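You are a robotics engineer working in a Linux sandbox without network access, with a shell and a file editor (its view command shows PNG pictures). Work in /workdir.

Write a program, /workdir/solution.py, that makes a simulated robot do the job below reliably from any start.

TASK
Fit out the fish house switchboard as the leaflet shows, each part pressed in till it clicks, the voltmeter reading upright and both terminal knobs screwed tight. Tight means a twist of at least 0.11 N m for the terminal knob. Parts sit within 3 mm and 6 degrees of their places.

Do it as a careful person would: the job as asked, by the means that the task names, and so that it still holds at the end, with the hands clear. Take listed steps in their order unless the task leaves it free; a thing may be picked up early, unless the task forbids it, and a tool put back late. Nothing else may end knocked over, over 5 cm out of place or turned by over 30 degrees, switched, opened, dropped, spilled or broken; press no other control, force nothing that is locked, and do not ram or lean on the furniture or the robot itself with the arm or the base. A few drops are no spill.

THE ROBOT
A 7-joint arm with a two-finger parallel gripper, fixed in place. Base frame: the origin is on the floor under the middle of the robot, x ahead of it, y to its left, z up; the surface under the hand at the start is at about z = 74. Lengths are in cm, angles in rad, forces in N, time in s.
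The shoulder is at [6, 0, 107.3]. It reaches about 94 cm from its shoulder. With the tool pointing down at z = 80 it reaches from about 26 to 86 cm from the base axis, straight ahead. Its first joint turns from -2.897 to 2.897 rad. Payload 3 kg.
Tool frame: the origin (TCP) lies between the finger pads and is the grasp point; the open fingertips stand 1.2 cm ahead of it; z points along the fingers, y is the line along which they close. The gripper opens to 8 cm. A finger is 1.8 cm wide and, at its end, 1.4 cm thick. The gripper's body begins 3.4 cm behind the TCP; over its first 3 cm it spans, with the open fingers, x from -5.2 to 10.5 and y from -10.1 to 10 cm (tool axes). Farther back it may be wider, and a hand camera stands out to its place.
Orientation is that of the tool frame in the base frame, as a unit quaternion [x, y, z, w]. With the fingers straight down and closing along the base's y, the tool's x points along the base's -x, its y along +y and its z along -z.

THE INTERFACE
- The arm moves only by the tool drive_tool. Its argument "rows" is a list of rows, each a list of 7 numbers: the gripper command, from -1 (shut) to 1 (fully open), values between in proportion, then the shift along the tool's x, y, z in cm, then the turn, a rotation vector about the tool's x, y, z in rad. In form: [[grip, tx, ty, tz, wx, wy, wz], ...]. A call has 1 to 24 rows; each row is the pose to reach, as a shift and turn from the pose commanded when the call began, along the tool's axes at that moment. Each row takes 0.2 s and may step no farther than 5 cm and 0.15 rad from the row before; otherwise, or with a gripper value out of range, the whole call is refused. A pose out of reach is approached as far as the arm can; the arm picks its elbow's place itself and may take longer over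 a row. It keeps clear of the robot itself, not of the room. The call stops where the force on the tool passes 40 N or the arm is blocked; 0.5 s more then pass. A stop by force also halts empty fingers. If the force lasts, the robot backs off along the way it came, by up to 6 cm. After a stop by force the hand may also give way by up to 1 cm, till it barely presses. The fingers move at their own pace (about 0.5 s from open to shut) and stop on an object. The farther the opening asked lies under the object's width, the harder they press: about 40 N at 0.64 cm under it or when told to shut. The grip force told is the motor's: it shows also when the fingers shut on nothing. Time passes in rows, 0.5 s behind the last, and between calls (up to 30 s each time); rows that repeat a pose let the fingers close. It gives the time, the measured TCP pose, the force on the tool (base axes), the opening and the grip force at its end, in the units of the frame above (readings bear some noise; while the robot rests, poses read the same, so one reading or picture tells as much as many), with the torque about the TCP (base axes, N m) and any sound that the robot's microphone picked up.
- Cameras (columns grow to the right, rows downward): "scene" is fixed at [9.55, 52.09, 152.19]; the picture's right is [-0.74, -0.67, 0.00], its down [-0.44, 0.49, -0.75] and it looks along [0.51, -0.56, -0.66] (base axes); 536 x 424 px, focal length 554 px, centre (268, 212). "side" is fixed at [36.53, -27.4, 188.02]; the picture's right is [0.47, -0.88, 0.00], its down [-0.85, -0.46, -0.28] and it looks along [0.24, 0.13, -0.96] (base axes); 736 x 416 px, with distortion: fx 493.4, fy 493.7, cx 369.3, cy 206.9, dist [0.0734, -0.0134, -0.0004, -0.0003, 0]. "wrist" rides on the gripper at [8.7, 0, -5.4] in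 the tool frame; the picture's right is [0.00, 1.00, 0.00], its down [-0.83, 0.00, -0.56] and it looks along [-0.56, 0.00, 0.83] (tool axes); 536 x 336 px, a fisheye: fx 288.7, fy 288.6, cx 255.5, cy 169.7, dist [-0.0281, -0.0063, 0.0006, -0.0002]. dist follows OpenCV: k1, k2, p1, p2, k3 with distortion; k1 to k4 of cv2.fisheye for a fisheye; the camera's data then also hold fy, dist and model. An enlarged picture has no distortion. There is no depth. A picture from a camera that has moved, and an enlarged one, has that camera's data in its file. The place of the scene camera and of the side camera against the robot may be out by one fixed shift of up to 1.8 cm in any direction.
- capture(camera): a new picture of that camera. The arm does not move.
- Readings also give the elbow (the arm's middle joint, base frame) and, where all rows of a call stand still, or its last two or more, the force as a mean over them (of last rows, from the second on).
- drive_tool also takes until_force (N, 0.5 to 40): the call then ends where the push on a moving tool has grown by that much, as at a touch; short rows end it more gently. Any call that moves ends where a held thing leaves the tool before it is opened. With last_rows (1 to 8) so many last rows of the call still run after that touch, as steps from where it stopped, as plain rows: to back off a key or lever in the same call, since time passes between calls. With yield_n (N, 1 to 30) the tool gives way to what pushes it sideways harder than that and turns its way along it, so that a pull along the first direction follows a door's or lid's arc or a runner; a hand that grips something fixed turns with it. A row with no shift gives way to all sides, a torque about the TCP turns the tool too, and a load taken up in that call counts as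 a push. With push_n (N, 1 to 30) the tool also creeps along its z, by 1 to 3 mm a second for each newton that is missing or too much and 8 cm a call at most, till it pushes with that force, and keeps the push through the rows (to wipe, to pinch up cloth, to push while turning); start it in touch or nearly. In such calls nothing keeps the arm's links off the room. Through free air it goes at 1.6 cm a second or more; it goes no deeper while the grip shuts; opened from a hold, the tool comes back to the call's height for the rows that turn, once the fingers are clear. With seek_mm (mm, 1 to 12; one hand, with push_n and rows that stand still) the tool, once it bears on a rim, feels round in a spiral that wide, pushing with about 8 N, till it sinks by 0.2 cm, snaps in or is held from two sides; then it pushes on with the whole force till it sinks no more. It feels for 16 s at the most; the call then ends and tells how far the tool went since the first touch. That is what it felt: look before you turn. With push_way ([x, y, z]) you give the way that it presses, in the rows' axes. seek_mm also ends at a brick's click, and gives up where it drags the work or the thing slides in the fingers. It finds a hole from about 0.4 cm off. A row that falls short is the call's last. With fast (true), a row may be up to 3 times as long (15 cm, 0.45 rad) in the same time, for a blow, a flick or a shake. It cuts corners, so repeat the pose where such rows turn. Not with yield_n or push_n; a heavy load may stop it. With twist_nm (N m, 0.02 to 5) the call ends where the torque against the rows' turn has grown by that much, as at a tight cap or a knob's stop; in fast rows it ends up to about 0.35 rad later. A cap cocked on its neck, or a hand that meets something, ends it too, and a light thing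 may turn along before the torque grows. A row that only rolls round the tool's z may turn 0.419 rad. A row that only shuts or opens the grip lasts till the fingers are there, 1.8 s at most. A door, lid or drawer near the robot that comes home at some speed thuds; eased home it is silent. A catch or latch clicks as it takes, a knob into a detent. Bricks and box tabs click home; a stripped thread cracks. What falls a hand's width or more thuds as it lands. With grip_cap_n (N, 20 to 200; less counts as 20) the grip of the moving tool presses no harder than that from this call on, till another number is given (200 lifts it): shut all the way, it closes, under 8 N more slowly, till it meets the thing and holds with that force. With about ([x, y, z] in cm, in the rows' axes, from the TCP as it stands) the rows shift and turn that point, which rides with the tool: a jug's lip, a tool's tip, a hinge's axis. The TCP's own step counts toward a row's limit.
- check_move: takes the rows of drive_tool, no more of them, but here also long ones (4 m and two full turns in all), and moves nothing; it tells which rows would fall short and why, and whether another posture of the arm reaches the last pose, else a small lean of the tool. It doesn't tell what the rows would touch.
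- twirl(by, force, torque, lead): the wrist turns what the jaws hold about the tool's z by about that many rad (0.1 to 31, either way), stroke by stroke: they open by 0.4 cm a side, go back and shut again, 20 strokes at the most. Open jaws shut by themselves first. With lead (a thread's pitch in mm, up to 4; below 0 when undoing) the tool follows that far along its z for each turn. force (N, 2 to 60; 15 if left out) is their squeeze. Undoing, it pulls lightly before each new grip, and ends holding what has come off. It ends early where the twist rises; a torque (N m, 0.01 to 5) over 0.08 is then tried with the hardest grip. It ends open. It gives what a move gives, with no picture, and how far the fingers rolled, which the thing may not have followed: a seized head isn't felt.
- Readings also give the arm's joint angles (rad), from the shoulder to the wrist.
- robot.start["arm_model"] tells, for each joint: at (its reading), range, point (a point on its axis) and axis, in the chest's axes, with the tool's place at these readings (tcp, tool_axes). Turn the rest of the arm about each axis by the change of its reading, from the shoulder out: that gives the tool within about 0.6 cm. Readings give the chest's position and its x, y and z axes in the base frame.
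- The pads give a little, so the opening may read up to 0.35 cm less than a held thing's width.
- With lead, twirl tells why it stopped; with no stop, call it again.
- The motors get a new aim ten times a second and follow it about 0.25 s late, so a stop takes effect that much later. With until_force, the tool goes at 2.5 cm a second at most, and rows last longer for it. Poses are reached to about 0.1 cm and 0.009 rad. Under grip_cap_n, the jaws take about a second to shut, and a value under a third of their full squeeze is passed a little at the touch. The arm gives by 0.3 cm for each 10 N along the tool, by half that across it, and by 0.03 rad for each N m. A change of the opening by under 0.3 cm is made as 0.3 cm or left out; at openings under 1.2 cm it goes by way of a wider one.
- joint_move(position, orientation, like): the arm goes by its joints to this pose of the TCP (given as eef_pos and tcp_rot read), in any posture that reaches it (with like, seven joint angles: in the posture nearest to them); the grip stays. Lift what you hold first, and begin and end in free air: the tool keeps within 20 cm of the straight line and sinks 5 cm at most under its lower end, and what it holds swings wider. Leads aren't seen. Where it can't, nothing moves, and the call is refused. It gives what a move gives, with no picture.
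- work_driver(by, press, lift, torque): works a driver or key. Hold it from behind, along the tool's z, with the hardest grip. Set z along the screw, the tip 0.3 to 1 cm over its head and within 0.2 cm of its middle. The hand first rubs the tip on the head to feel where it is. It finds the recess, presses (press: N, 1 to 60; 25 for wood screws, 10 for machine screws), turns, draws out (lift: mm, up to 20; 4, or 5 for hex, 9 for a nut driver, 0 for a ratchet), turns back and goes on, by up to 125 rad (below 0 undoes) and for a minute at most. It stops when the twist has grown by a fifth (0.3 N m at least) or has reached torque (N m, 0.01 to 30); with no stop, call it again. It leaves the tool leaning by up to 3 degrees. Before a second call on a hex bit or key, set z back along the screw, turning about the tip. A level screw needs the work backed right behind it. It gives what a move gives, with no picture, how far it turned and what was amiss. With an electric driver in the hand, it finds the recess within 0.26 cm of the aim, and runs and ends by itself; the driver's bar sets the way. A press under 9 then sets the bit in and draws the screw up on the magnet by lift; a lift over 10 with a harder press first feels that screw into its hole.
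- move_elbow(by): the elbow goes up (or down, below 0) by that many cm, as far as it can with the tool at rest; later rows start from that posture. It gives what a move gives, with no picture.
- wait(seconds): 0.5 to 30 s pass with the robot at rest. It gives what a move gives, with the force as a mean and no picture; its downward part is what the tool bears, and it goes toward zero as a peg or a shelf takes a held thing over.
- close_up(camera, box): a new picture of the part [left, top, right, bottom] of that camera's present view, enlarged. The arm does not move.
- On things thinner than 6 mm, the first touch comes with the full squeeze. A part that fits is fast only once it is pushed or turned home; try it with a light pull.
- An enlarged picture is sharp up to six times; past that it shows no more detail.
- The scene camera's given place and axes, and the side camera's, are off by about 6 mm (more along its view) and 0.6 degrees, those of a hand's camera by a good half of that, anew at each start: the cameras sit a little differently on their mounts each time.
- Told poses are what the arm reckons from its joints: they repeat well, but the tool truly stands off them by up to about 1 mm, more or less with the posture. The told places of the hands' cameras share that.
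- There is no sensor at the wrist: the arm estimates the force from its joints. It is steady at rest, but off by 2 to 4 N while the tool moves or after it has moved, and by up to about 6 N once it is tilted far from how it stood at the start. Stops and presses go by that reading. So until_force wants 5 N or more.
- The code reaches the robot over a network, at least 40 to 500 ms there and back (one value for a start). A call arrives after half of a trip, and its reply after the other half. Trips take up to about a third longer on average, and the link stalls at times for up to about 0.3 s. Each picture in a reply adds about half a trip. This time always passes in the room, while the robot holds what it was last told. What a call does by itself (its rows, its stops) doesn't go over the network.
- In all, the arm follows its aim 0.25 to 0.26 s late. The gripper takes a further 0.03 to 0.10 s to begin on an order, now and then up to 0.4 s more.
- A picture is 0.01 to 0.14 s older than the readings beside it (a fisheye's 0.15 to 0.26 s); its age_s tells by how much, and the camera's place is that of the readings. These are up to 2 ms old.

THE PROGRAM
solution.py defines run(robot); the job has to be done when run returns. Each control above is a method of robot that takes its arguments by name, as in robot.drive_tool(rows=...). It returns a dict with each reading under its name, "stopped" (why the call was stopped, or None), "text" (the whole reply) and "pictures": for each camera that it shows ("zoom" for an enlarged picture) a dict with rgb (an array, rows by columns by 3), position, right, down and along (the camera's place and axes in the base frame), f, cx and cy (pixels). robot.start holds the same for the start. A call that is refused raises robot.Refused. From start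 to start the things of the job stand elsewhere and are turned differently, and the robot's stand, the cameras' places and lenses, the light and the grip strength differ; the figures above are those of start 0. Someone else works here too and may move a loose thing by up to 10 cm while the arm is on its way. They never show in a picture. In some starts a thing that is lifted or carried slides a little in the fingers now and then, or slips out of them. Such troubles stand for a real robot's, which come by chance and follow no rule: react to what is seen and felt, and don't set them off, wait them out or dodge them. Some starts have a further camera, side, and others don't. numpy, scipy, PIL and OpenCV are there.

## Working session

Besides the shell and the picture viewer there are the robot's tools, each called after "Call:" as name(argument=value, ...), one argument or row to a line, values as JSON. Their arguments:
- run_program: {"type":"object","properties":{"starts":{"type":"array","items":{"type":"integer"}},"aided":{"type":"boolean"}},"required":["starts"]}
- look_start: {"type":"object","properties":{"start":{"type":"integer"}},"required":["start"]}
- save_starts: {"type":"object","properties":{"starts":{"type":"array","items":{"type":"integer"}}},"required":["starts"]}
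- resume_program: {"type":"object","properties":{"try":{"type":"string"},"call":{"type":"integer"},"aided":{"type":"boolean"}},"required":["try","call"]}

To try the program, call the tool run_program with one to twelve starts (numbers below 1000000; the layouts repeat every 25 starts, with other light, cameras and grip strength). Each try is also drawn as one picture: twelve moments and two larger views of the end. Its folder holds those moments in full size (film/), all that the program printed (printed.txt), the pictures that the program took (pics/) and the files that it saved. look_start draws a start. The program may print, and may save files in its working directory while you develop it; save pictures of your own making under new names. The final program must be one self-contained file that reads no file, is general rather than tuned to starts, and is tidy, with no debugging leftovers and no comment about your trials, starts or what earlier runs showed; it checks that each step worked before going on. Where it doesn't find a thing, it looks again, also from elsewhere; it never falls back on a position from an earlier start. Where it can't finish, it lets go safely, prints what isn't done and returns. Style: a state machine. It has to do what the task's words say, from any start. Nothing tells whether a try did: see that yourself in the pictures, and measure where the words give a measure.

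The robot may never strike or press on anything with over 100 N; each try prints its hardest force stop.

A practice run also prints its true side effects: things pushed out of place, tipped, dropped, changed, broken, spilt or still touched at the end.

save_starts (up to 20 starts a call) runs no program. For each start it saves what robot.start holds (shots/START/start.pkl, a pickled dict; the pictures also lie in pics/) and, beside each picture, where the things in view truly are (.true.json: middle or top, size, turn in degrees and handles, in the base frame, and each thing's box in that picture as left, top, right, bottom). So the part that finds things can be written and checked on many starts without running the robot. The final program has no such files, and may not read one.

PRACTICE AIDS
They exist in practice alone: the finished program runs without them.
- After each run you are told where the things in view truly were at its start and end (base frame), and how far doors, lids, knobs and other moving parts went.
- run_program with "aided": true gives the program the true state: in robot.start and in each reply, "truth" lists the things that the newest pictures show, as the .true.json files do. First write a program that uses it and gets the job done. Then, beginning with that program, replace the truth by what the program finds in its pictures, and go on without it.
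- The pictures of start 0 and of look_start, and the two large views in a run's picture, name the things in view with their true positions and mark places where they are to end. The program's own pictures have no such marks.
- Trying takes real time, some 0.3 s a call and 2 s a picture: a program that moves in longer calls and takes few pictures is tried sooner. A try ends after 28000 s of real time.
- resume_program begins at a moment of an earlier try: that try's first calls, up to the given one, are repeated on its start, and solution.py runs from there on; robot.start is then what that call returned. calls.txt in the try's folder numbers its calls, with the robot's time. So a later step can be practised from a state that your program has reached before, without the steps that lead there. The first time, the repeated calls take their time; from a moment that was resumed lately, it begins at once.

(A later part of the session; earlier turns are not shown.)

```bash
cd /workdir; cat src/d_arm.py src/e_hand.py src/f_room.py
```

```text
# ---------------------------------------------------------------- the arm's kinematics

TOOL_DOWN = np.diag([-1.0, 1.0, -1.0])

# The elbow and the wrist stay bent by this much (rad), since the arm may flip over where they are straight.
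ELBOW_BEND, WRIST_BEND, WRIST_SWIVEL = 0.5, 0.22, 2.0
LEVERS = np.array([75, 75, 40, 55, 22, 25, 12])


def twist_of(axes):
    """The heading (rad) that tool axes have once their lean from straight down is taken out."""
    along = axes[:, :, 2]
    lean = unit(np.cross(-Z, along)) * np.arccos(np.clip(-along[:, 2], -1, 1))[:, None]
    level = Rotation.from_rotvec(-lean).as_matrix() @ axes
    return np.arctan2(-level[:, 1, 0], -level[:, 0, 0])


def leaning(place, facing, tilt):
    """A tool pose whose camera lies on the side of that heading, and whose fingers are swung that way by the tilt."""
    return pose(place) @ turn(Z, facing + 180) @ pose(axes=TOOL_DOWN) @ turn(Y, tilt)


class Kinematics:
    """Forward and inverse kinematics for many poses at once."""

    def __init__(self, start):
        model = start["arm_model"]
        chest = pose(start["chest position"], np.transpose(start["chest axes"]))
        self.at = np.array(model["at"])
        self.low, self.high = np.transpose(model["range"])
        self.points = apply(chest, model["point"])
        self.axes = unit(np.array(model["axis"]) @ chest[:3, :3].T)
        self.tool = chest @ pose(model["tcp"], np.transpose(model["tool_axes"]))
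        self.shoulder = self.points[0]
        self.skew = np.array([np.cross(np.eye(3), axis) for axis in self.axes])

    def forward(self, joints):
        """Tool poses, and each joint's point and axis."""
        count = len(joints)
        turned, shift = np.tile(np.eye(3), (count, 1, 1)), np.zeros((count, 3))
        points, axes = np.zeros((2, count, 7, 3))
        for j, skew in enumerate(self.skew):
            points[:, j], axes[:, j] = turned @ self.points[j] + shift, turned @ self.axes[j]
            angle = (joints[:, j] - self.at[j])[:, None, None]
            turned = turned @ (np.eye(3) + np.sin(angle) * skew + (1 - np.cos(angle)) * (skew @ skew))
            shift = points[:, j] - turned @ self.points[j]
        return poses_from(shift, turned) @ self.tool, points, axes

    def bearing(self, places):
        offset = np.asarray(places).reshape(-1, 3) - self.shoulder
        return np.arctan2(offset[:, 1], offset[:, 0])

    def roll_for(self, targets):
        """The last joint's angle that goes with each pose's heading, within that joint's range."""
        middle = (self.low[6] + self.high[6]) / 2
        roll = self.bearing(targets[:, :3, 3]) - twist_of(targets[:, :3, :3])
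        return (roll - middle + np.pi) % (2 * np.pi) - np.pi + middle

    def solve(self, targets, near=None):
        """Elbow-up joint angles for the poses, near given ones if there are any, and whether each pose is reached."""
        targets = np.asarray(targets).reshape(-1, 4, 4)
        if near is None:
            near = np.tile([0, 0.4, 0, 1.6, 0, 1.1, 0], (len(targets), 1))
            near[:, 0], near[:, 6] = self.bearing(targets[:, :3, 3]), self.roll_for(targets)
        low, high = self.low + 0.1, self.high - 0.1
        low[3], low[4], high[4], low[5] = ELBOW_BEND, -WRIST_SWIVEL, WRIST_SWIVEL, WRIST_BEND
        joints = np.clip(np.broadcast_to(near, (len(targets), 7)), low, high)
        for step in range(45):
            tools, points, axes = self.forward(joints)
            miss = np.c_[(targets[:, :3, 3] - tools[:, :3, 3]) / 30,
                         Rotation.from_matrix(targets[:, :3, :3] @ tools[:, :3, :3].transpose(0, 2, 1)).as_rotvec()]
            jacobian = np.concatenate([np.cross(axes, tools[:, None, :3, 3] - points) / 30, axes], 2)
            free = np.where((joints <= low) | (joints >= high), 0.05, 1.0)[:, :, None]
            ease = np.zeros_like(joints)
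            ease[:, 2] = -0.3 * joints[:, 2] * (step < 35)
            wanted = miss - (ease[:, :, None] * jacobian).sum(1)
            normal = jacobian.transpose(0, 2, 1) @ (free * jacobian) + (2e-2 if step < 15 else 1e-3) * np.eye(6)
            change = ((free * jacobian) @ np.linalg.solve(normal, wanted[:, :, None]))[:, :, 0] + ease
            joints = np.clip(joints + change * np.minimum(1, 0.3 / np.abs(change).max(1, initial=1e-9))[:, None],
                             low, high)
        reached = (np.linalg.norm(miss[:, :3], axis=1) < 0.12 / 30) & (np.linalg.norm(miss[:, 3:], axis=1) < 0.01)
        return joints, reached & (np.abs(joints[:, 2]) < 0.3)

    @staticmethod
    def sweep(stops):
        """Closely spaced joint angles on the way from each set of joint angles to the next."""
        return np.vstack([np.linspace(a, b, 3 + int(np.linalg.norm((b - a) * LEVERS) / 2.5))
                          for a, b in zip(stops, stops[1:])])

    def links(self, joints):
        """Boxes that cover the forearm and the wrist: their poses and half sizes."""
        _, points, axes = self.forward(joints)
        elbow, wrist, across = points[:, 3], points[:, 5], axes[:, 5]
        level = unit(np.cross(across, Z + 1e-3 * X))
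        forearm = unit(elbow - wrist)
        beside = unit(np.cross(forearm, across))
        poses = [poses_from(wrist, np.stack([across, level, np.cross(across, level)], 2)),
                 poses_from((elbow + wrist) / 2, np.stack([np.cross(beside, forearm), beside, forearm], 2))]
        return np.stack(poses, 1), np.array([(12.0, 5.2, 5.4), (9.0, 6.5, 17.0)])


# ---------------------------------------------------------------- the hand

ROW_SHIFT, ROW_TURN, ROWS_A_CALL = 4.5, 0.13, 24
SIDE_GIVE = 0.016

# A press goes by these depths under the touch and steps for a row. The last one is brisk, to outrun the force stop.
PRESSES = [(0.6, 0.3), (1.0, 0.3), (1.35, 0.3), (1.7, 0.3), (2.0, 0.3), (2.9, 1.0)]
WRIST_PICTURE, WRIST_CENTRE, WRIST_F = (536, 336), np.array([255.5, 169.7]), 288.7


def straight(start, end, step=ROW_SHIFT):
    """Evenly spaced poses from just after the start up to the end."""
    shift = end[:3, 3] - start[:3, 3]
    spin = Rotation.from_matrix(end[:3, :3] @ start[:3, :3].T).as_rotvec()
    count = max(1, int(np.ceil(max(np.linalg.norm(shift) / step, np.linalg.norm(spin) / ROW_TURN))))
    shares = np.arange(1, count + 1)[:, None] / count
    return list(poses_from(start[:3, 3] + shares * shift, Rotation.from_rotvec(shares * spin).as_matrix() @ start[:3, :3]))


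class Hand:
    """The robot's controls in terms of poses, with its newest readings."""

    def __init__(self, robot):
        self.robot, self.arm, self.lens = robot, Kinematics(robot.start), Lens()
        self.asked, self.clicked = FULL_OPENING, False
        self.note(robot.start)
        self.aim = self.pose

    def note(self, reply):
        self.reply = reply
        self.pose = pose(reply["eef_pos"], Rotation.from_quat(reply["tcp_rot"]).as_matrix())
        self.joints, self.force = np.array(reply["joint angles"]), np.array(reply["ft_force"])
        self.opening = reply["gripper_width"]
        self.clicked |= "snap" in str(reply.get("heard"))
        self.steady = False
        return reply["stopped"]

    def drive(self, path, **options):
        """Goes through the poses, a row for each, and tells why it was stopped, if it was."""
        path = list(path)
        while path:
            sixes = [as_six(inverse(self.aim) @ target) for target in path[:ROWS_A_CALL]]
            steps = np.linalg.norm(np.diff(sixes, axis=0)[:, 3:], axis=1)
            count = 1 + np.argmax(np.r_[steps > 0.148, True])
            rows = [[2 * self.asked / FULL_OPENING - 1, *six.tolist()] for six in sixes[:count]]
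            if self.note(self.robot.drive_tool(rows=rows, **options)):
                self.aim = self.pose
                return self.reply["stopped"]
            self.aim, path = path[count - 1], path[count:]
        return None

    def move(self, target, step=ROW_SHIFT, **options):
        return self.drive(straight(self.aim, target, step), **options)

    def arrived(self):
        miss = as_six(inverse(self.aim) @ self.pose)
        if self.reply["stopped"] or np.linalg.norm(miss[:3]) > 0.4 or np.linalg.norm(miss[3:]) > 0.025:
            self.aim = self.pose
            return False
        return True

    def glide_to(self, target, step=ROW_SHIFT, **options):
        """Goes straight through free air, and tells whether it got there."""
        self.move(target, step, **options)
        return self.arrived()

    def swing_to(self, target, joints):
        """Goes by the joints through free air, and tells whether it got there."""
        if self.asked > 0 and abs(self.asked - self.opening) > 0.4:
            self.drive([self.aim])
        self.note(self.robot.joint_move(position=target[:3, 3].tolist(), like=joints.tolist(),
                                        orientation=Rotation.from_matrix(target[:3, :3]).as_quat().tolist()))
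        self.aim = target
        return self.arrived()

    def command_jaws(self, opening):
        """Sets the opening that goes with the coming moves."""
        self.asked = float(np.clip(opening, 0, FULL_OPENING))

    def set_jaws(self, opening):
        self.command_jaws(opening)
        self.drive([self.aim])

    def feel_down(self, lowest, step):
        """Sinks step by step, down to a height at the most, and tells whether something bears the hand."""
        while self.aim[2, 3] > lowest + 0.01:
            stopped = self.move(raised(self.aim, -min(step, self.aim[2, 3] - lowest)), 0.25)
            if stopped or self.pose[2, 3] - self.aim[2, 3] > 0.14:
                return True
        return False

    def ease(self):
        """Takes off a downward push."""
        if self.pose[2, 3] - self.aim[2, 3] > 0.05:
            self.move(raised(self.aim, self.pose[2, 3] - self.aim[2, 3]))

    def sink(self, lowest):
        """Pushes down lightly, giving way to the sides, as long as the hand sinks and is over a height."""
        before = np.inf
        while lowest < self.pose[2, 3] < before - 0.05:
            before = self.pose[2, 3]
            self.move(pose((*SIDE_GIVE * self.force[:2], before - 0.65 - self.aim[2, 3])) @ self.aim, 0.3)

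    def press(self):
        """Presses down harder and harder, giving way to the sides, and tells whether something clicked."""
        touching, slant = pose(self.pose[:3, 3], self.aim[:3, :3]), np.zeros(2)
        for depth, step in PRESSES:
            if not self.clicked and not self.move(pose((*slant * depth, -depth)) @ touching, step):
                slant += SIDE_GIVE * self.force[:2] / depth
        return self.clicked

    def twirl(self, torque, pitch):
        """Screws on what the jaws hold, for some strokes, and tells why it was stopped, if it was."""
        self.note(self.robot.twirl(by=25, force=15, torque=torque, lead=pitch))
        self.aim = self.pose
        self.command_jaws(self.opening)
        return self.reply["stopped"]

    def look(self, point=None, half=None):
        """An enlarged wrist picture: of all that lies ahead, or of so many cm round a point."""
        if not self.steady:
            self.note(self.robot.wait(seconds=0.5))
            self.steady = True
        frame = [55, 0, 456, 320]
        if point is not None:
            ahead = apply(inverse(self.pose @ CAMERA_MOUNT @ self.lens.seating), point)
            middle = WRIST_CENTRE + WRIST_F * unit(ahead[:2]) * np.radians(angle_between(ahead, Z))
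            size = np.clip(WRIST_F * np.arctan(half / np.linalg.norm(ahead)), 25, 160)
            middle = np.clip(middle, (size, 12), np.subtract(WRIST_PICTURE, (size, 12)))
            sizes = np.array([size, min(size, middle[1], WRIST_PICTURE[1] - middle[1])])
            frame = [int(edge) for edge in (*(middle - sizes), *(middle + sizes))]
        return View(self.robot.close_up(camera="wrist", box=frame)["pictures"]["zoom"], self.lens, self.opening)


# ---------------------------------------------------------------- the room

@dataclass(eq=False)
class Part:
    kind: Kind
    pose: np.ndarray

    @property
    def middle(self):
        return apply(self.pose, self.kind.middle)

    @property
    def slant(self):
        return angle_between(self.pose[:3, 2], Z)

    @property
    def floor(self):
        return apply(self.pose, self.kind.points)[:, 2].min()

    @property
    def hull(self):
        return moved(self.kind.hull, self.pose)

    @property
    def solids(self):
        return moved(self.kind.solids, self.pose)


@dataclass
class Room:
    """What is known of the bench and of all that is on it."""
    board: np.ndarray
    leaflet: np.ndarray = None
    rack: np.ndarray = None
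    loose: list = field(default_factory=list)
    fitted: list = field(default_factory=list)

    @property
    def bench(self):
        return self.board[2, 3] - BOARD_HEIGHT

    def on_bench(self, x, y, height=0.0):
        return apply(self.board, (x, y, height - BOARD_HEIGHT))

    def fixtures(self):
        """All that stays where it is. Till the leaflet is found, it is taken to stand right behind the board."""
        guesses = [self.board @ pose((x, 12, -BOARD_HEIGHT)) for x in (-12, 12)]
        solids = moved(BOARD, self.board)
        for leaflet in guesses if self.leaflet is None else [self.leaflet]:
            solids += moved(LEAFLET + EASEL, leaflet)
        solids += [] if self.rack is None else moved(RACK, self.rack)
        return solids + [solid for part in self.fitted for solid in part.hull]

    def obstacles(self, without=()):
        loose = [solid for part in self.loose if part not in without for solid in part.hull]
        return Blocks(self.fixtures() + moved(WALLS, self.board) + loose)

    def holes(self):
        """The air over the half of the board that has holes in it, into which a small part could fall."""
        return Blocks([box((COLUMNS[1], 0), (17, 18), 0, 40, "any").moved(self.board)])


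# ---------------------------------------------------------------- ways through the room

BODY_BLOCKS, FINGER_BLOCKS = Blocks(HAND_BODY, 0.1), Blocks(fingers(0))
ROLL_SPARE, OVER_PARTS = 0.3, 5.2
LIFTS, BULGES = (0, 2, 4, 7, 11, 16, 23), (0, 6, -6, 12, -12, 20, -20, 30, -30)


class Pilot:
    """Finds poses and paths in which the arm keeps clear of the room."""

    def __init__(self, hand, room):
        self.hand, self.arm, self.room = hand, hand.arm, room

    def hand_gaps(self, tools, openings, world):
        boxes = np.tile(FINGER_BLOCKS.poses, (len(tools), 1, 1, 1))
        boxes[:, :, 1, 3] += np.sign(boxes[:, :, 1, 3]) * np.reshape(openings, (-1, 1)) / 2
        return np.min([world.gaps(tools[:, None] @ boxes, FINGER_BLOCKS.halves), world.gaps_to(BODY_BLOCKS, tools),
                       BODY_BLOCKS.lowest(tools) - self.room.bench], 0)

    def links_clear(self, joints, world):
        links, halves = self.arm.links(joints)
        return (world.gaps(links, halves) > 0.8) & (links[:, 0, 2, 3] - halves[0, 2] > self.room.bench + 1)

    def arm_fits(self, tools, world):
        """Whether the arm reaches each pose, with its links clear of the room."""
        joints, reached = self.arm.solve(tools)
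        reached &= (joints[:, 6] > self.arm.low[6] + ROLL_SPARE) & (joints[:, 6] < self.arm.high[6] - ROLL_SPARE)
        return reached & self.links_clear(joints, world)

    def hover(self, tools, load=None):
        """The poses right over these in which the hand and its load pass over any loose part."""
        lowest = np.min([blocks.lowest(tools) for blocks in (FINGER_BLOCKS, BODY_BLOCKS, load) if blocks], 0)
        return poses_from(tools[:, :3, 3] + np.outer(np.maximum(self.room.bench + OVER_PARTS - lowest, 2.5), Z),
                          tools[:, :3, :3])

    def ways_to(self, goal):
        """Lists of stops, each a pose with its joint angles, the shortest list first.

        The first stop lies right over the hand and the last right over the goal. One more may bow the way to a side.
        """
        arm, start = self.arm, self.hand.aim
        tops = min(start[2, 3], goal[2, 3]) + np.array(LIFTS)
        ups, overs = (np.array([raised(end, max(0, top - end[2, 3])) for top in tops]) for end in (start, goal))
        (firsts, _), (lasts, reached) = arm.solve(ups, self.hand.joints), arm.solve(overs)
        means, aside = (firsts + lasts) / 2, unit(np.cross(Z, (goal - start)[:3, 3]))
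        ways = [(LIFTS[i], [(ups[i], firsts[i]), (overs[i], lasts[i])]) for i in np.flatnonzero(reached)]
        halfway = (ups[:, :3, 3] + overs[:, :3, 3]) / 2
        middles = np.concatenate([poses_from(halfway + bulge * aside, arm.forward(means)[0][:, :3, :3]) for bulge in BULGES])
        between, passed = arm.solve(middles, np.tile(means, (len(BULGES), 1)))
        for k in np.flatnonzero(passed & np.tile(reached, len(BULGES))):
            bulge, i = BULGES[k // len(LIFTS)], k % len(LIFTS)
            ways.append((LIFTS[i] + 5 + 0.3 * abs(bulge),
                         [(ups[i], firsts[i]), (middles[k], between[k]), (overs[i], lasts[i])]))
        return [stops for _, stops in sorted(ways, key=lambda way: way[0])]

    def keeps_near_line(self, stops):
        """Whether each swing stays as near to the straight line as the robot asks for."""
        for (start, first), (end, last) in zip(stops, stops[1:]):
            places = self.arm.forward(np.linspace(first, last, 9))[0][:, :3, 3]
            if (np.linalg.norm(places - np.linspace(start[:3, 3], end[:3, 3], 9), axis=1).max() > 16
                    or places[:, 2].min() < min(start[2, 3], end[2, 3]) - 4):
                return False
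        return True

    def route(self, goal, world, load=None, shunned=None):
        """The stops on a short clear way to the goal, or None. The load also keeps out of the shunned blocks."""
        ways, opening = self.ways_to(goal), max(self.hand.opening, self.hand.asked)
        for margin in (1.2, 0.4):
            for stops in ways:
                joints = self.arm.sweep([angles for _, angles in stops])
                tools = self.arm.forward(joints)[0]
                lowest = min(blocks.lowest(tools).min() for blocks in (FINGER_BLOCKS, BODY_BLOCKS, load) if blocks)
                if lowest < self.room.bench + OVER_PARTS - 0.7:
                    continue
                gaps = self.hand_gaps(tools, opening, world)
                if load:
                    gaps = np.minimum(gaps, world.gaps_to(load, tools))
                if load and shunned and margin > 1:
                    gaps = np.minimum(gaps, shunned.gaps_to(load, tools) + margin)
                if gaps.min() >= margin and self.links_clear(joints, world).all() and self.keeps_near_line(stops):
                    return stops
        return None

    def efforts(self, tools, start=None):
        """How much of a journey it is to each pose, roughly in seconds."""
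        start = self.hand.aim if start is None else start
        return (np.abs(self.arm.roll_for(tools) - self.arm.roll_for(start[None])) * 1.5
                + np.arccos(np.clip(tools[:, :3, 2] @ start[:3, 2], -1, 1))
                + np.linalg.norm(tools[:, :3, 3] - start[:3, 3], axis=1) / 22)

    def viewpoints(self, target, distance, facing=None, tilts=(0, 24, 45)):
        """Poses from which the camera looks down on a point, the handiest first."""
        tools, costs = [], []
        for side, tilt in itertools.product(range(0, 360, 30), tilts):
            tool = leaning((0, 0, 0), side + heading(target - self.arm.shoulder), tilt)
            camera = tool @ CAMERA_MOUNT @ turn(X, 10)
            eye = target - distance * camera[:3, 2]
            blocked = cast(self.room.fixtures(), eye, camera[None, :3, 2])[1][0] < distance - 2
            tools.append(pose(eye - camera[:3, 3]) @ tool)
            costs.append(abs(tilt - 24) / 15 + 20 * blocked + (0 if facing is None else abs(wrapped(side - facing)) / 3))
        tools, world = np.array(tools), self.room.obstacles()
        good = (self.hand_gaps(tools, FULL_OPENING, world) > 2) & self.arm_fits(tools, world)
        order = np.argsort(costs + self.efforts(tools))
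        return list(tools[order[good[order]]])
```

```bash
cd /workdir; cat src/g_finding.py src/h_planner.py
```

```text
# ---------------------------------------------------------------- finding things

def find_board(view, bench):
    """The board's pose in a wide picture, or None."""
    middle = view.on_level(view.centre - (0, 0.1 * view.f), bench + BOARD_HEIGHT)[0]
    attitudes = [pose(middle[2] * Z) @ turn(Z, yaw) for yaw in range(0, 360, 6)]
    match = best_of(search(view, [solid for solid in BOARD if solid.radius > 1], attitudes, middle, 36, 0.6))
    board, fit = refine(BOARD, [view], match.pose, on_a_level(1, 5, 0.5), 1.0, spacing=0.3)
    return board if fit.support > 0.55 and fit.length > 100 else None


def calibrate(lens, room, views, reach, height_spread):
    """Fits the camera's seating and the board's pose together, and tells how well they agree with the pictures."""
    seating, board = lens.seating, room.board
    fit = align(BOARD, views, lambda x, view: inverse(view.told @ seating @ nudge(x[:6])) @ about(board, (0, 0, 0), x[6:]),
                [0.6] * 3 + [0.012] * 3 + on_a_level(1, 3, height_spread), reach, spacing=0.25)
    lens.seating, room.board = seating @ nudge(fit.values[:6]), about(board, (0, 0, 0), fit.values[6:])
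    return fit.support


def find_leaflet(view, room):
    """The leaflet's pose behind the board, or None."""
    attitudes = [pose(room.bench * Z) @ turn(Z, heading(room.board[:3, 0]) + yaw) for yaw in range(-24, 25, 3)]
    match = best_of(search(view, LEAFLET_FOOT, attitudes, room.on_bench(0, 20), 20, 0.6,
                           hidden_by=moved(BOARD, room.board)))
    leaflet, fit = refine(LEAFLET, [view], match.pose, on_a_level(1, 3), 1.0, spacing=0.4)
    return leaflet if fit.support > 0.5 and fit.length > 25 else None


def find_rack(view, room):
    """The likeliest pose of the rack, which is told from the bench only by its six slits; or None."""
    step, middle = 0.15, view.on_level(view.centre, room.bench + RACK_HEIGHT)[0]
    rgb, shown = view.flatten(middle, 30, step, room.fixtures())
    timber = cv2.blur(tones_of(rgb)[..., 0] * shown, (21, 21)) > 0.75
    slits = cv2.morphologyEx(np.log(rgb.sum(2) + 30), cv2.MORPH_BLACKHAT, np.ones((5, 5), np.uint8))
    slits = cv2.dilate(slits, np.ones((3, 3), np.uint8)) * timber
    best = Match(0.08, 0, None)
    for yaw in range(0, 180, 2):
        marks = apply(turn(Z, yaw), [(x + dx, y, 0) for x, y in RACK_SLOTS for dx in (-0.5, 0, 0.5)])
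        scores = np.min([np.roll(slits, -np.round(mark[1::-1] / step).astype(int), (0, 1)) for mark in marks], 0)
        _, score, _, where = cv2.minMaxLoc(cv2.blur(scores, (3, 3)))
        if score > best.score:
            best = Match(score, 0, pose(middle + (*(np.array(where) - len(scores) // 2) * step, 0)) @ turn(Z, yaw))
    return best.pose


def foreign_pixels(view, room):
    """Which pixels look at the bench from near enough, and which of those show something else."""
    pixels = np.indices(view.shape)[::-1].reshape(2, -1).T
    spots = view.on_level(pixels, room.bench)
    near = np.linalg.norm(spots - view.eye, axis=1) < min(55, 2.2 * (view.eye[2] - room.bench))
    within = (np.abs(apply(inverse(room.board), spots)[:, :2]) < BENCH_HALF).all(1)
    looked = (near & within).reshape(view.shape) & view.open_pixels(s for s in room.fixtures() if s.paint != "timber")
    looked = ndimage.binary_erosion(looked, iterations=3)
    return looked, looked & ndimage.binary_opening(tones_of(view.colours())[..., 0] < 0.5, np.ones((3, 3)))


def blobs(view, mask, level):
    """The middle and the radius of each patch of the mask that is large enough for a part."""
    labels, count = ndimage.label(ndimage.binary_closing(mask, iterations=2))
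    found = []
    for label in range(1, count + 1):
        spots = view.on_level(np.argwhere(labels == label)[:, ::-1], level)
        middle = spots.mean(0)
        if len(spots) * (np.linalg.norm(middle - view.eye) / view.f) ** 2 > 0.4:
            found.append((middle, np.linalg.norm(spots - middle, axis=1).max()))
    return found


def in_plain_view(view, middle, radius):
    """Whether a patch is seen steeply enough, with room round it that neither the hand nor the frame cuts off."""
    ring = view.project(middle + (radius + 0.6) * np.array([X, Y, -X, -Y, 0 * X])).astype(int)
    return (angle_between(view.eye - middle, Z) < 46 and ring.min() >= 0 and ring.max() < min(view.shape)
            and ring[-1, 1] > view.centre[1] - 0.7 * view.f and view.open_pixels()[ring[:, 1], ring[:, 0]].all())


def marks_of(kind):
    """Points spread over the dark prints on a part's face."""
    marks = []
    for solid in kind.solids:
        if solid.paint in ("ink", "red print"):
            a, b, c, d = solid.points[4:]
            marks += [a + along * (d - a) + across * (b - a + along * (c - d - b + a))
                      for along in np.linspace(0.1, 0.9, 5) for across in (0.25, 0.5, 0.75)]
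    return np.array(marks)


def turned_to_marks(view, kind, guess):
    """A round part's pose, turned about its axis till its prints lie on the darkest spots."""
    marks = marks_of(kind)
    if not kind.is_round or not len(marks) or angle_between(guess[:3, 2], view.eye - guess[:3, 3]) > 70:
        return guess
    turns = [guess @ turn(Z, yaw) for yaw in range(0, kind.repeat, 2)]
    where = view.project(np.array([apply(turned, marks) for turned in turns])).astype(np.float32)
    return turns[np.log(cv2.remap(view.colours(1.5)[..., 1], where, None, cv2.INTER_LINEAR) + 8).sum(1).argmin()]


def settle(view, kind, guess, spread, reach, others):
    """A part's pose near a guess, and the share of its outline that is found there."""
    for stage in (reach, 0.1):
        guess, fit = refine(kind.solids, [view], turned_to_marks(view, kind, guess), spread, stage,
                            middle=kind.middle, spacing=kind.radius / 20, blockers=lambda _: others)
    return guess, fit.support * min(1, fit.length / (2 * kind.radius))


def rough_matches(view, kind, middle, reach, level, others):
    """The best few matches of each way in which a kind of part can rest on a level near a point."""
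    for rest in kind.rests:
        standing = abs(rest[2, 2]) > 0.9
        attitudes = [pose(level * Z) @ turn(Z, yaw) @ rest for yaw in range(0, (kind.repeat or 1) if standing else 360, 10)]
        centre = view.on_level(view.project(middle), level + 1.3 * apply(rest, kind.middle)[2])[0]
        matches = search(view, kind.solids, attitudes, centre, max(reach, 0.8 * kind.radius),
                         max(0.06, kind.radius / 25), hidden_by=others)
        scores = np.array([match.score for match in matches])
        peaks = np.flatnonzero((scores >= np.roll(scores, 1)) & (scores >= np.roll(scores, -1)))
        yield from (matches[i] for i in peaks[np.argsort(-scores[peaks])][:1 if standing and kind.is_round else 4])


def recognise(view, middle, reach, level, kinds, others):
    """The part that best explains what rests on a level near a point, or None."""
    areas = view.flat_tones(middle, reach + 1, 0.1, others).sum((0, 1)) * 0.1 ** 2
    guesses = [(kind, match) for kind in kinds if areas[TONES.index(kind.colour)] > 0.25
               for match in rough_matches(view, kind, middle, reach, level, others) if match.share > 0.4]
    guesses.sort(key=lambda guess: -guess[1].score)
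    best, best_merit = None, 0
    for kind, match in guesses[:14]:
        if match.score > max(0.2, best_merit):
            found, support = settle(view, kind, match.pose, on_a_level(0.3, 10), 0.25, others)
            if support > 0.55 and match.score * support ** 2 > best_merit:
                best, best_merit = Part(kind, found), match.score * support ** 2
    return best


def centred(held, kind, width):
    """A part's pose in the tool's frame, once the jaws have pushed it to their middle and squared it up."""
    if width is None:
        return held
    across = Y if kind.is_round else max((side * held[:3, axis] for axis in (0, 1) for side in (1, -1)), key=Y.__matmul__)
    middle = apply(held, kind.middle)
    squared = pose(middle) @ nudge(np.r_[0, 0, 0, np.cross(across, Y)]) @ pose(-middle) @ held
    return pose(-middle[1] * Y) @ squared


def seen_in_hand(view, kind, held):
    """The pose of the part that the jaws hold, in the tool's frame, and the share of its outline that is found."""
    to_camera = inverse(view.camera) @ view.tool
    spread = [0.15, 0.05, 0.3, 0.01, 0.06, 0.1 if kind.is_round else 0.01]
    for reach in (0.3, 0.1):
        fit = align(kind.solids, [view], lambda values, _: to_camera @ about(held, kind.middle, values), spread, reach,
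                    spacing=kind.radius / 25)
        held = about(held, kind.middle, fit.values)
    return held, fit.support
# ---------------------------------------------------------------- planning

PAD = np.array(list(itertools.product(np.linspace(-PAD_HALF, PAD_HALF, 19), np.linspace(-PAD_HALF, TIP, 22))))
LOOSE_TILTS, FITTING_TILTS = (0, 15, 30, 44, 48, 52, -15), (0, 8, 16, -8, 24)
THIN, RELEASE = 0.45, 0.85


@dataclass
class Grasp:
    """A tool pose for taking a part. Its width is None where the jaws meet the part askew."""
    tool: np.ndarray
    width: float
    opening: float
    cost: float


@dataclass
class Transfer:
    """One journey of a part, onto the "board", the "rack" or the "bench", and how many will follow it."""
    part: Part
    grasp: Grasp
    goal: np.ndarray
    onto: str
    cost: float
    to_follow: int

    @property
    def held(self):
        """The part's pose in the tool's frame."""
        return inverse(self.grasp.tool) @ self.part.pose


def pinch(spot, across, up, tilt, rise, clearance):
    """The tool pose whose pads cover a spot that lies so high over a floor, with their corners clear of that floor."""
    ahead = np.cross(up, across)
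    sine, cosine = np.sin(np.radians(tilt)), np.cos(np.radians(tilt))
    heights = PAD @ (sine, -cosine)
    lift = max(clearance - heights.min(), rise - heights.mean())
    covering = PAD[heights + lift < max(2 * rise, clearance + THIN)]
    place = spot + (lift - rise) * up - (covering @ (cosine, sine)).mean() * ahead
    return pose(place, np.c_[ahead, across, -up]) @ turn(Y, tilt)


def fitting_grasps(part, tilt):
    """Grasps from above that leave free all that goes into the board."""
    return [Grasp(part.pose @ pinch(grip.height * Z, side * grip.axis, Z, tilt, grip.height, grip.height - 0.35),
                  grip.width, min(grip.width + 1.3, FULL_OPENING), 0)
            for grip in part.kind.grips if grip.firm for side in (1, -1)]


def loose_grasps(part, askew=False):
    """Grasps with level jaws: at the part's grips or, askew, across its middle from any side."""
    corners, floor = apply(part.pose, part.kind.points), part.floor
    lines = [(part.pose[:3, :3] @ grip.axis, apply(part.pose, grip.height * Z), grip.width) for grip in part.kind.grips]
    lines = [(unit(across * (1, 1, 0)), spot, width) for across, spot, width in lines if abs(across[2]) < 0.14]
    if askew:
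        lines += [(turn(Z, yaw)[:3, 0], part.middle, None) for yaw in range(0, 180, 15)]
    grasps = []
    for (across, spot, width), side, tilt in itertools.product(lines, (1, -1), LOOSE_TILTS):
        rise = spot[2] - floor
        opening = min(2 * np.abs((corners - spot) @ across).max() + 1.3, FULL_OPENING)
        tool = pinch(spot, side * across, Z, tilt, rise, 0 if rise < THIN else 0.2)
        cost = abs(tilt) / 25 + (0 if width else 4 + 3 * (opening - 1.3) / part.kind.radius)
        grasps.append(Grasp(tool, width, opening, cost))
        if askew and tilt > 45 and rise > THIN:
            grasps.append(Grasp(pose(-0.7 * np.cross(Z, side * across)) @ tool, width, opening, cost + 3))
    return grasps


class Planner:
    """Works out a part's next journey.

    An upright part is fitted. One that lies is first stood up, a fuse in the rack, and one on its head is
    first laid down. A part that can't be taken in the way that this needs is first shifted to a better spot.
    """

    def __init__(self, pilot):
        self.pilot, self.room = pilot, pilot.room
        self.failed, self.taken = [], []

    def next_journey(self, parts, seat):
        """The journey that brings one of the parts nearest to the seat, or None."""
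        plans = [plan for plan in (self.plan(part, seat) for part in parts) if plan]
        return min(plans, key=lambda plan: 20 * plan.to_follow + plan.cost) if plans else self.clearing(parts, seat)

    def plan(self, part, seat, without=()):
        world = self.room.obstacles([part, *without])
        onward = self.fittings(part, seat, world) if part.slant < 25 else self.turnings(part, world)
        if not onward:
            return None
        best = self.best_grasps(part, [transfer.grasp for transfer in onward], world, [t.cost for t in onward])
        if best:
            return onward[best[0]]
        return None if part.kind.family == "fuse" and part.slant < 25 else self.shifting(part, world, onward)

    def clearing(self, parts, seat):
        """A journey that takes another part out of the way of one of these."""
        for part in parts:
            spots = [part.middle] + [self.room.rack[:3, 3]] * (part.kind.family == "fuse")
            others = sorted((other for other in self.room.loose if other is not part),
                            key=lambda other: np.linalg.norm(np.subtract(spots, other.middle), axis=1).min())[:6]
            for count in range(1, len(others) + 1):
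                wanted = self.plan(part, seat, others[:count])
                if wanted:
                    poses = (wanted.grasp.tool, wanted.goal @ inverse(wanted.held))
                    kept = [solid for tool in poses for solid in moved(HAND_BODY + fingers(wanted.grasp.opening), tool)]
                    for other in reversed(others[:count]):
                        transfer = self.shifting(other, self.room.obstacles([other]), kept_free=Blocks(kept))
                        if transfer:
                            return transfer
        return None

    def reachable(self, tools, gaps, costs, world, wanted=1):
        """The indices of the cheapest few poses that have room for the hand and that the arm gets to from above."""
        order = np.argsort(costs + 2 * np.maximum(1.2 - gaps, 0))
        order, found = order[gaps[order] > 0.15], []
        for batch in np.array_split(order, len(order) // 80 + 1) if len(order) else []:
            both = np.concatenate([tools[batch], self.pilot.hover(tools[batch])])
            found += list(batch[self.pilot.arm_fits(both, world).reshape(2, -1).all(0)])
            if len(found) >= wanted:
                break
        return found[:wanted]

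    def best_grasps(self, part, grasps, world, costs, wanted=1):
        tools, openings = np.array([grasp.tool for grasp in grasps]), [grasp.opening for grasp in grasps]
        itself = Blocks(part.solids)
        around = np.where(np.less(openings, FULL_OPENING), itself.gaps_to(BODY_BLOCKS, tools),
                          self.pilot.hand_gaps(tools, openings, itself)) > 0.15
        lift = pose(0.45 * Z * (part.floor > self.room.bench + 0.5))
        gaps = around * (self.pilot.hand_gaps(lift @ tools, openings, world) - 0.1)
        costs = np.array(costs) + self.pilot.efforts(tools)
        for tool in self.failed:
            costs += 6 * (np.abs(tools - tool)[:, :3] < (0.3, 0.3, 0.3, 1.5)).all((1, 2))
        return self.reachable(tools, gaps, costs, world, wanted)

    def fittings(self, part, seat, world):
        """All grasps with which the upright part could be put on its seat, as straight from above as can be."""
        kind = part.kind
        goals = np.array([seat @ turn(Z, yaw) for yaw in range(0, 360, kind.repeat or 45)])
        for tilt in FITTING_TILTS[:1] if kind.family == "knob" else FITTING_TILTS:
            options = []
            for grasp in fitting_grasps(part, tilt):
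                tools = goals @ inverse(part.pose) @ grasp.tool
                gaps = self.pilot.hand_gaps(pose(0.3 * Z) @ tools, grasp.width + RELEASE, world)
                costs = self.pilot.efforts(tools, grasp.tool) + np.maximum(0.8 - gaps, 0)
                options += [Transfer(part, grasp, goals[i], "board", costs[i], 0)
                            for i in self.reachable(tools, gaps, costs, world)]
            if options:
                return options
        return []

    def turnings(self, part, world):
        """All grasps with which the part could be stood up or, from its head, laid down."""
        kind, options = part.kind, []
        slants = [0] if part.slant < 135 else np.multiply((1, -1), angle_between(kind.rests[1][:3, 2], Z))
        for grasp, slant in itertools.product(loose_grasps(part), slants):
            across, axis = grasp.tool[:3, 1], part.pose[:3, 2]
            swing = turn(across, slant - np.degrees(np.arctan2(np.cross(Z, axis) @ across, axis[2])))
            attitude = kind.settled(swing @ pose(axes=part.pose[:3, :3]))
            tool = attitude @ inverse(part.pose) @ grasp.tool
            if kind.family == "fuse" and slant == 0:
                goals, onto, drop = self.rack_goals(part), "rack", RACK_HEIGHT - kind.depth
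            else:
                goals, onto, drop = None, "bench", 0
            if FINGER_BLOCKS.lowest(tool[None])[0] + drop > -0.05 and BODY_BLOCKS.lowest(tool[None])[0] + drop > 0:
                goals = self.bench_goals(kind, attitude, world) if goals is None else goals
                options.append(self.placing(part, grasp, goals, onto, world, 0.6 if onto == "rack" else 0))
        return [option for option in options if option]

    def shifting(self, part, world, onward=(), kept_free=None):
        """A journey over the bench, to a spot where one of the onward journeys can begin."""
        goals = self.bench_goals(part.kind, part.kind.settled(pose(axes=part.pose[:3, :3])), world)
        if kept_free:
            goals = goals[kept_free.gaps_to(Blocks(part.kind.hull), goals) > 2]
        if onward:
            good = set()
            for transfer in sorted(onward, key=lambda transfer: transfer.cost)[::len(onward) // 4 + 1]:
                tools = goals @ inverse(transfer.held)
                gaps = np.minimum(world.gaps_to(BODY_BLOCKS, tools), world.gaps_to(FINGER_BLOCKS, tools) - 1) - 1.3
                good.update(self.reachable(tools, gaps, self.detours(part, goals), world, 60))
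            goals = goals[sorted(good)]
        grasps = loose_grasps(part, askew=True)
        for i in self.best_grasps(part, grasps, world, [grasp.cost for grasp in grasps], 8) if len(goals) else []:
            transfer = self.placing(part, grasps[i], goals, "bench", world)
            if transfer:
                transfer.to_follow = 1 + max([0] + [other.to_follow for other in onward])
                return transfer
        return None

    def putting_back(self, transfer, held):
        """The journey to a free spot of the bench for a part in the jaws, turned as it was taken."""
        part, world = transfer.part, self.room.obstacles()
        attitude = pose(axes=transfer.grasp.tool[:3, :3] @ held[:3, :3])
        part = Part(part.kind, pose(self.pilot.hand.aim[:3, 3]) @ attitude)
        grasp = Grasp(part.pose @ inverse(held), transfer.grasp.width, transfer.grasp.opening, 0)
        return self.placing(part, grasp, self.bench_goals(part.kind, part.kind.settled(attitude), world), "bench", world, 0.4)

    def rack_goals(self, part):
        goals = [self.room.rack @ pose((*slot, 0)) @ turn(Z, yaw) for slot in RACK_SLOTS for yaw in (0, 180)]
        return np.reshape([goal for goal in goals if all(np.linalg.norm(other.middle - goal[:3, 3]) > 3
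                                                         for other in self.room.loose if other is not part)], (-1, 4, 4))

    def bench_goals(self, kind, attitude, world):
        """Poses in free spots of the bench, at a handy distance from the arm and away from the bench's edge."""
        spots = poses_from([self.room.on_bench(x, y) for x in range(-52, 53, 4) for y in range(-33, 12, 4)], np.eye(3))
        distances = np.linalg.norm(spots[:, :2, 3] - self.pilot.arm.shoulder[:2], axis=1)
        free = (distances > 38) & (distances < 72) & (world.gaps(spots[:, None], [kind.radius] * 3) > 2)
        for place in self.taken:
            free &= np.linalg.norm(spots[:, :3, 3] - place, axis=1) > 14
        spots = spots[free]
        return (spots[:, None] @ np.array([turn(Z, yaw) @ attitude for yaw in range(0, 360, 30)])).reshape(-1, 4, 4)

    def detours(self, part, goals):
        places = goals[:, :3, 3]
        return (np.linalg.norm(places - part.middle, axis=1) + np.linalg.norm(places - self.room.board[:3, 3], axis=1)) / 20

    def placing(self, part, grasp, goals, onto, world, short=0.0):
        """The journey to the best of the goals, or None. The hand may stop short of them by some height."""
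        if not len(goals):
            return None
        tools = pose(short * Z) @ goals @ inverse(part.pose) @ grasp.tool
        gaps = self.pilot.hand_gaps(tools, grasp.opening, world) - 0.1
        costs = self.pilot.efforts(tools, grasp.tool) + self.detours(part, goals)
        for i in self.reachable(tools, gaps, costs, world):
            return Transfer(part, grasp, goals[i], onto, costs[i] + 2 * max(1.2 - gaps[i], 0), 1 + (part.slant > 135))
        return None
```

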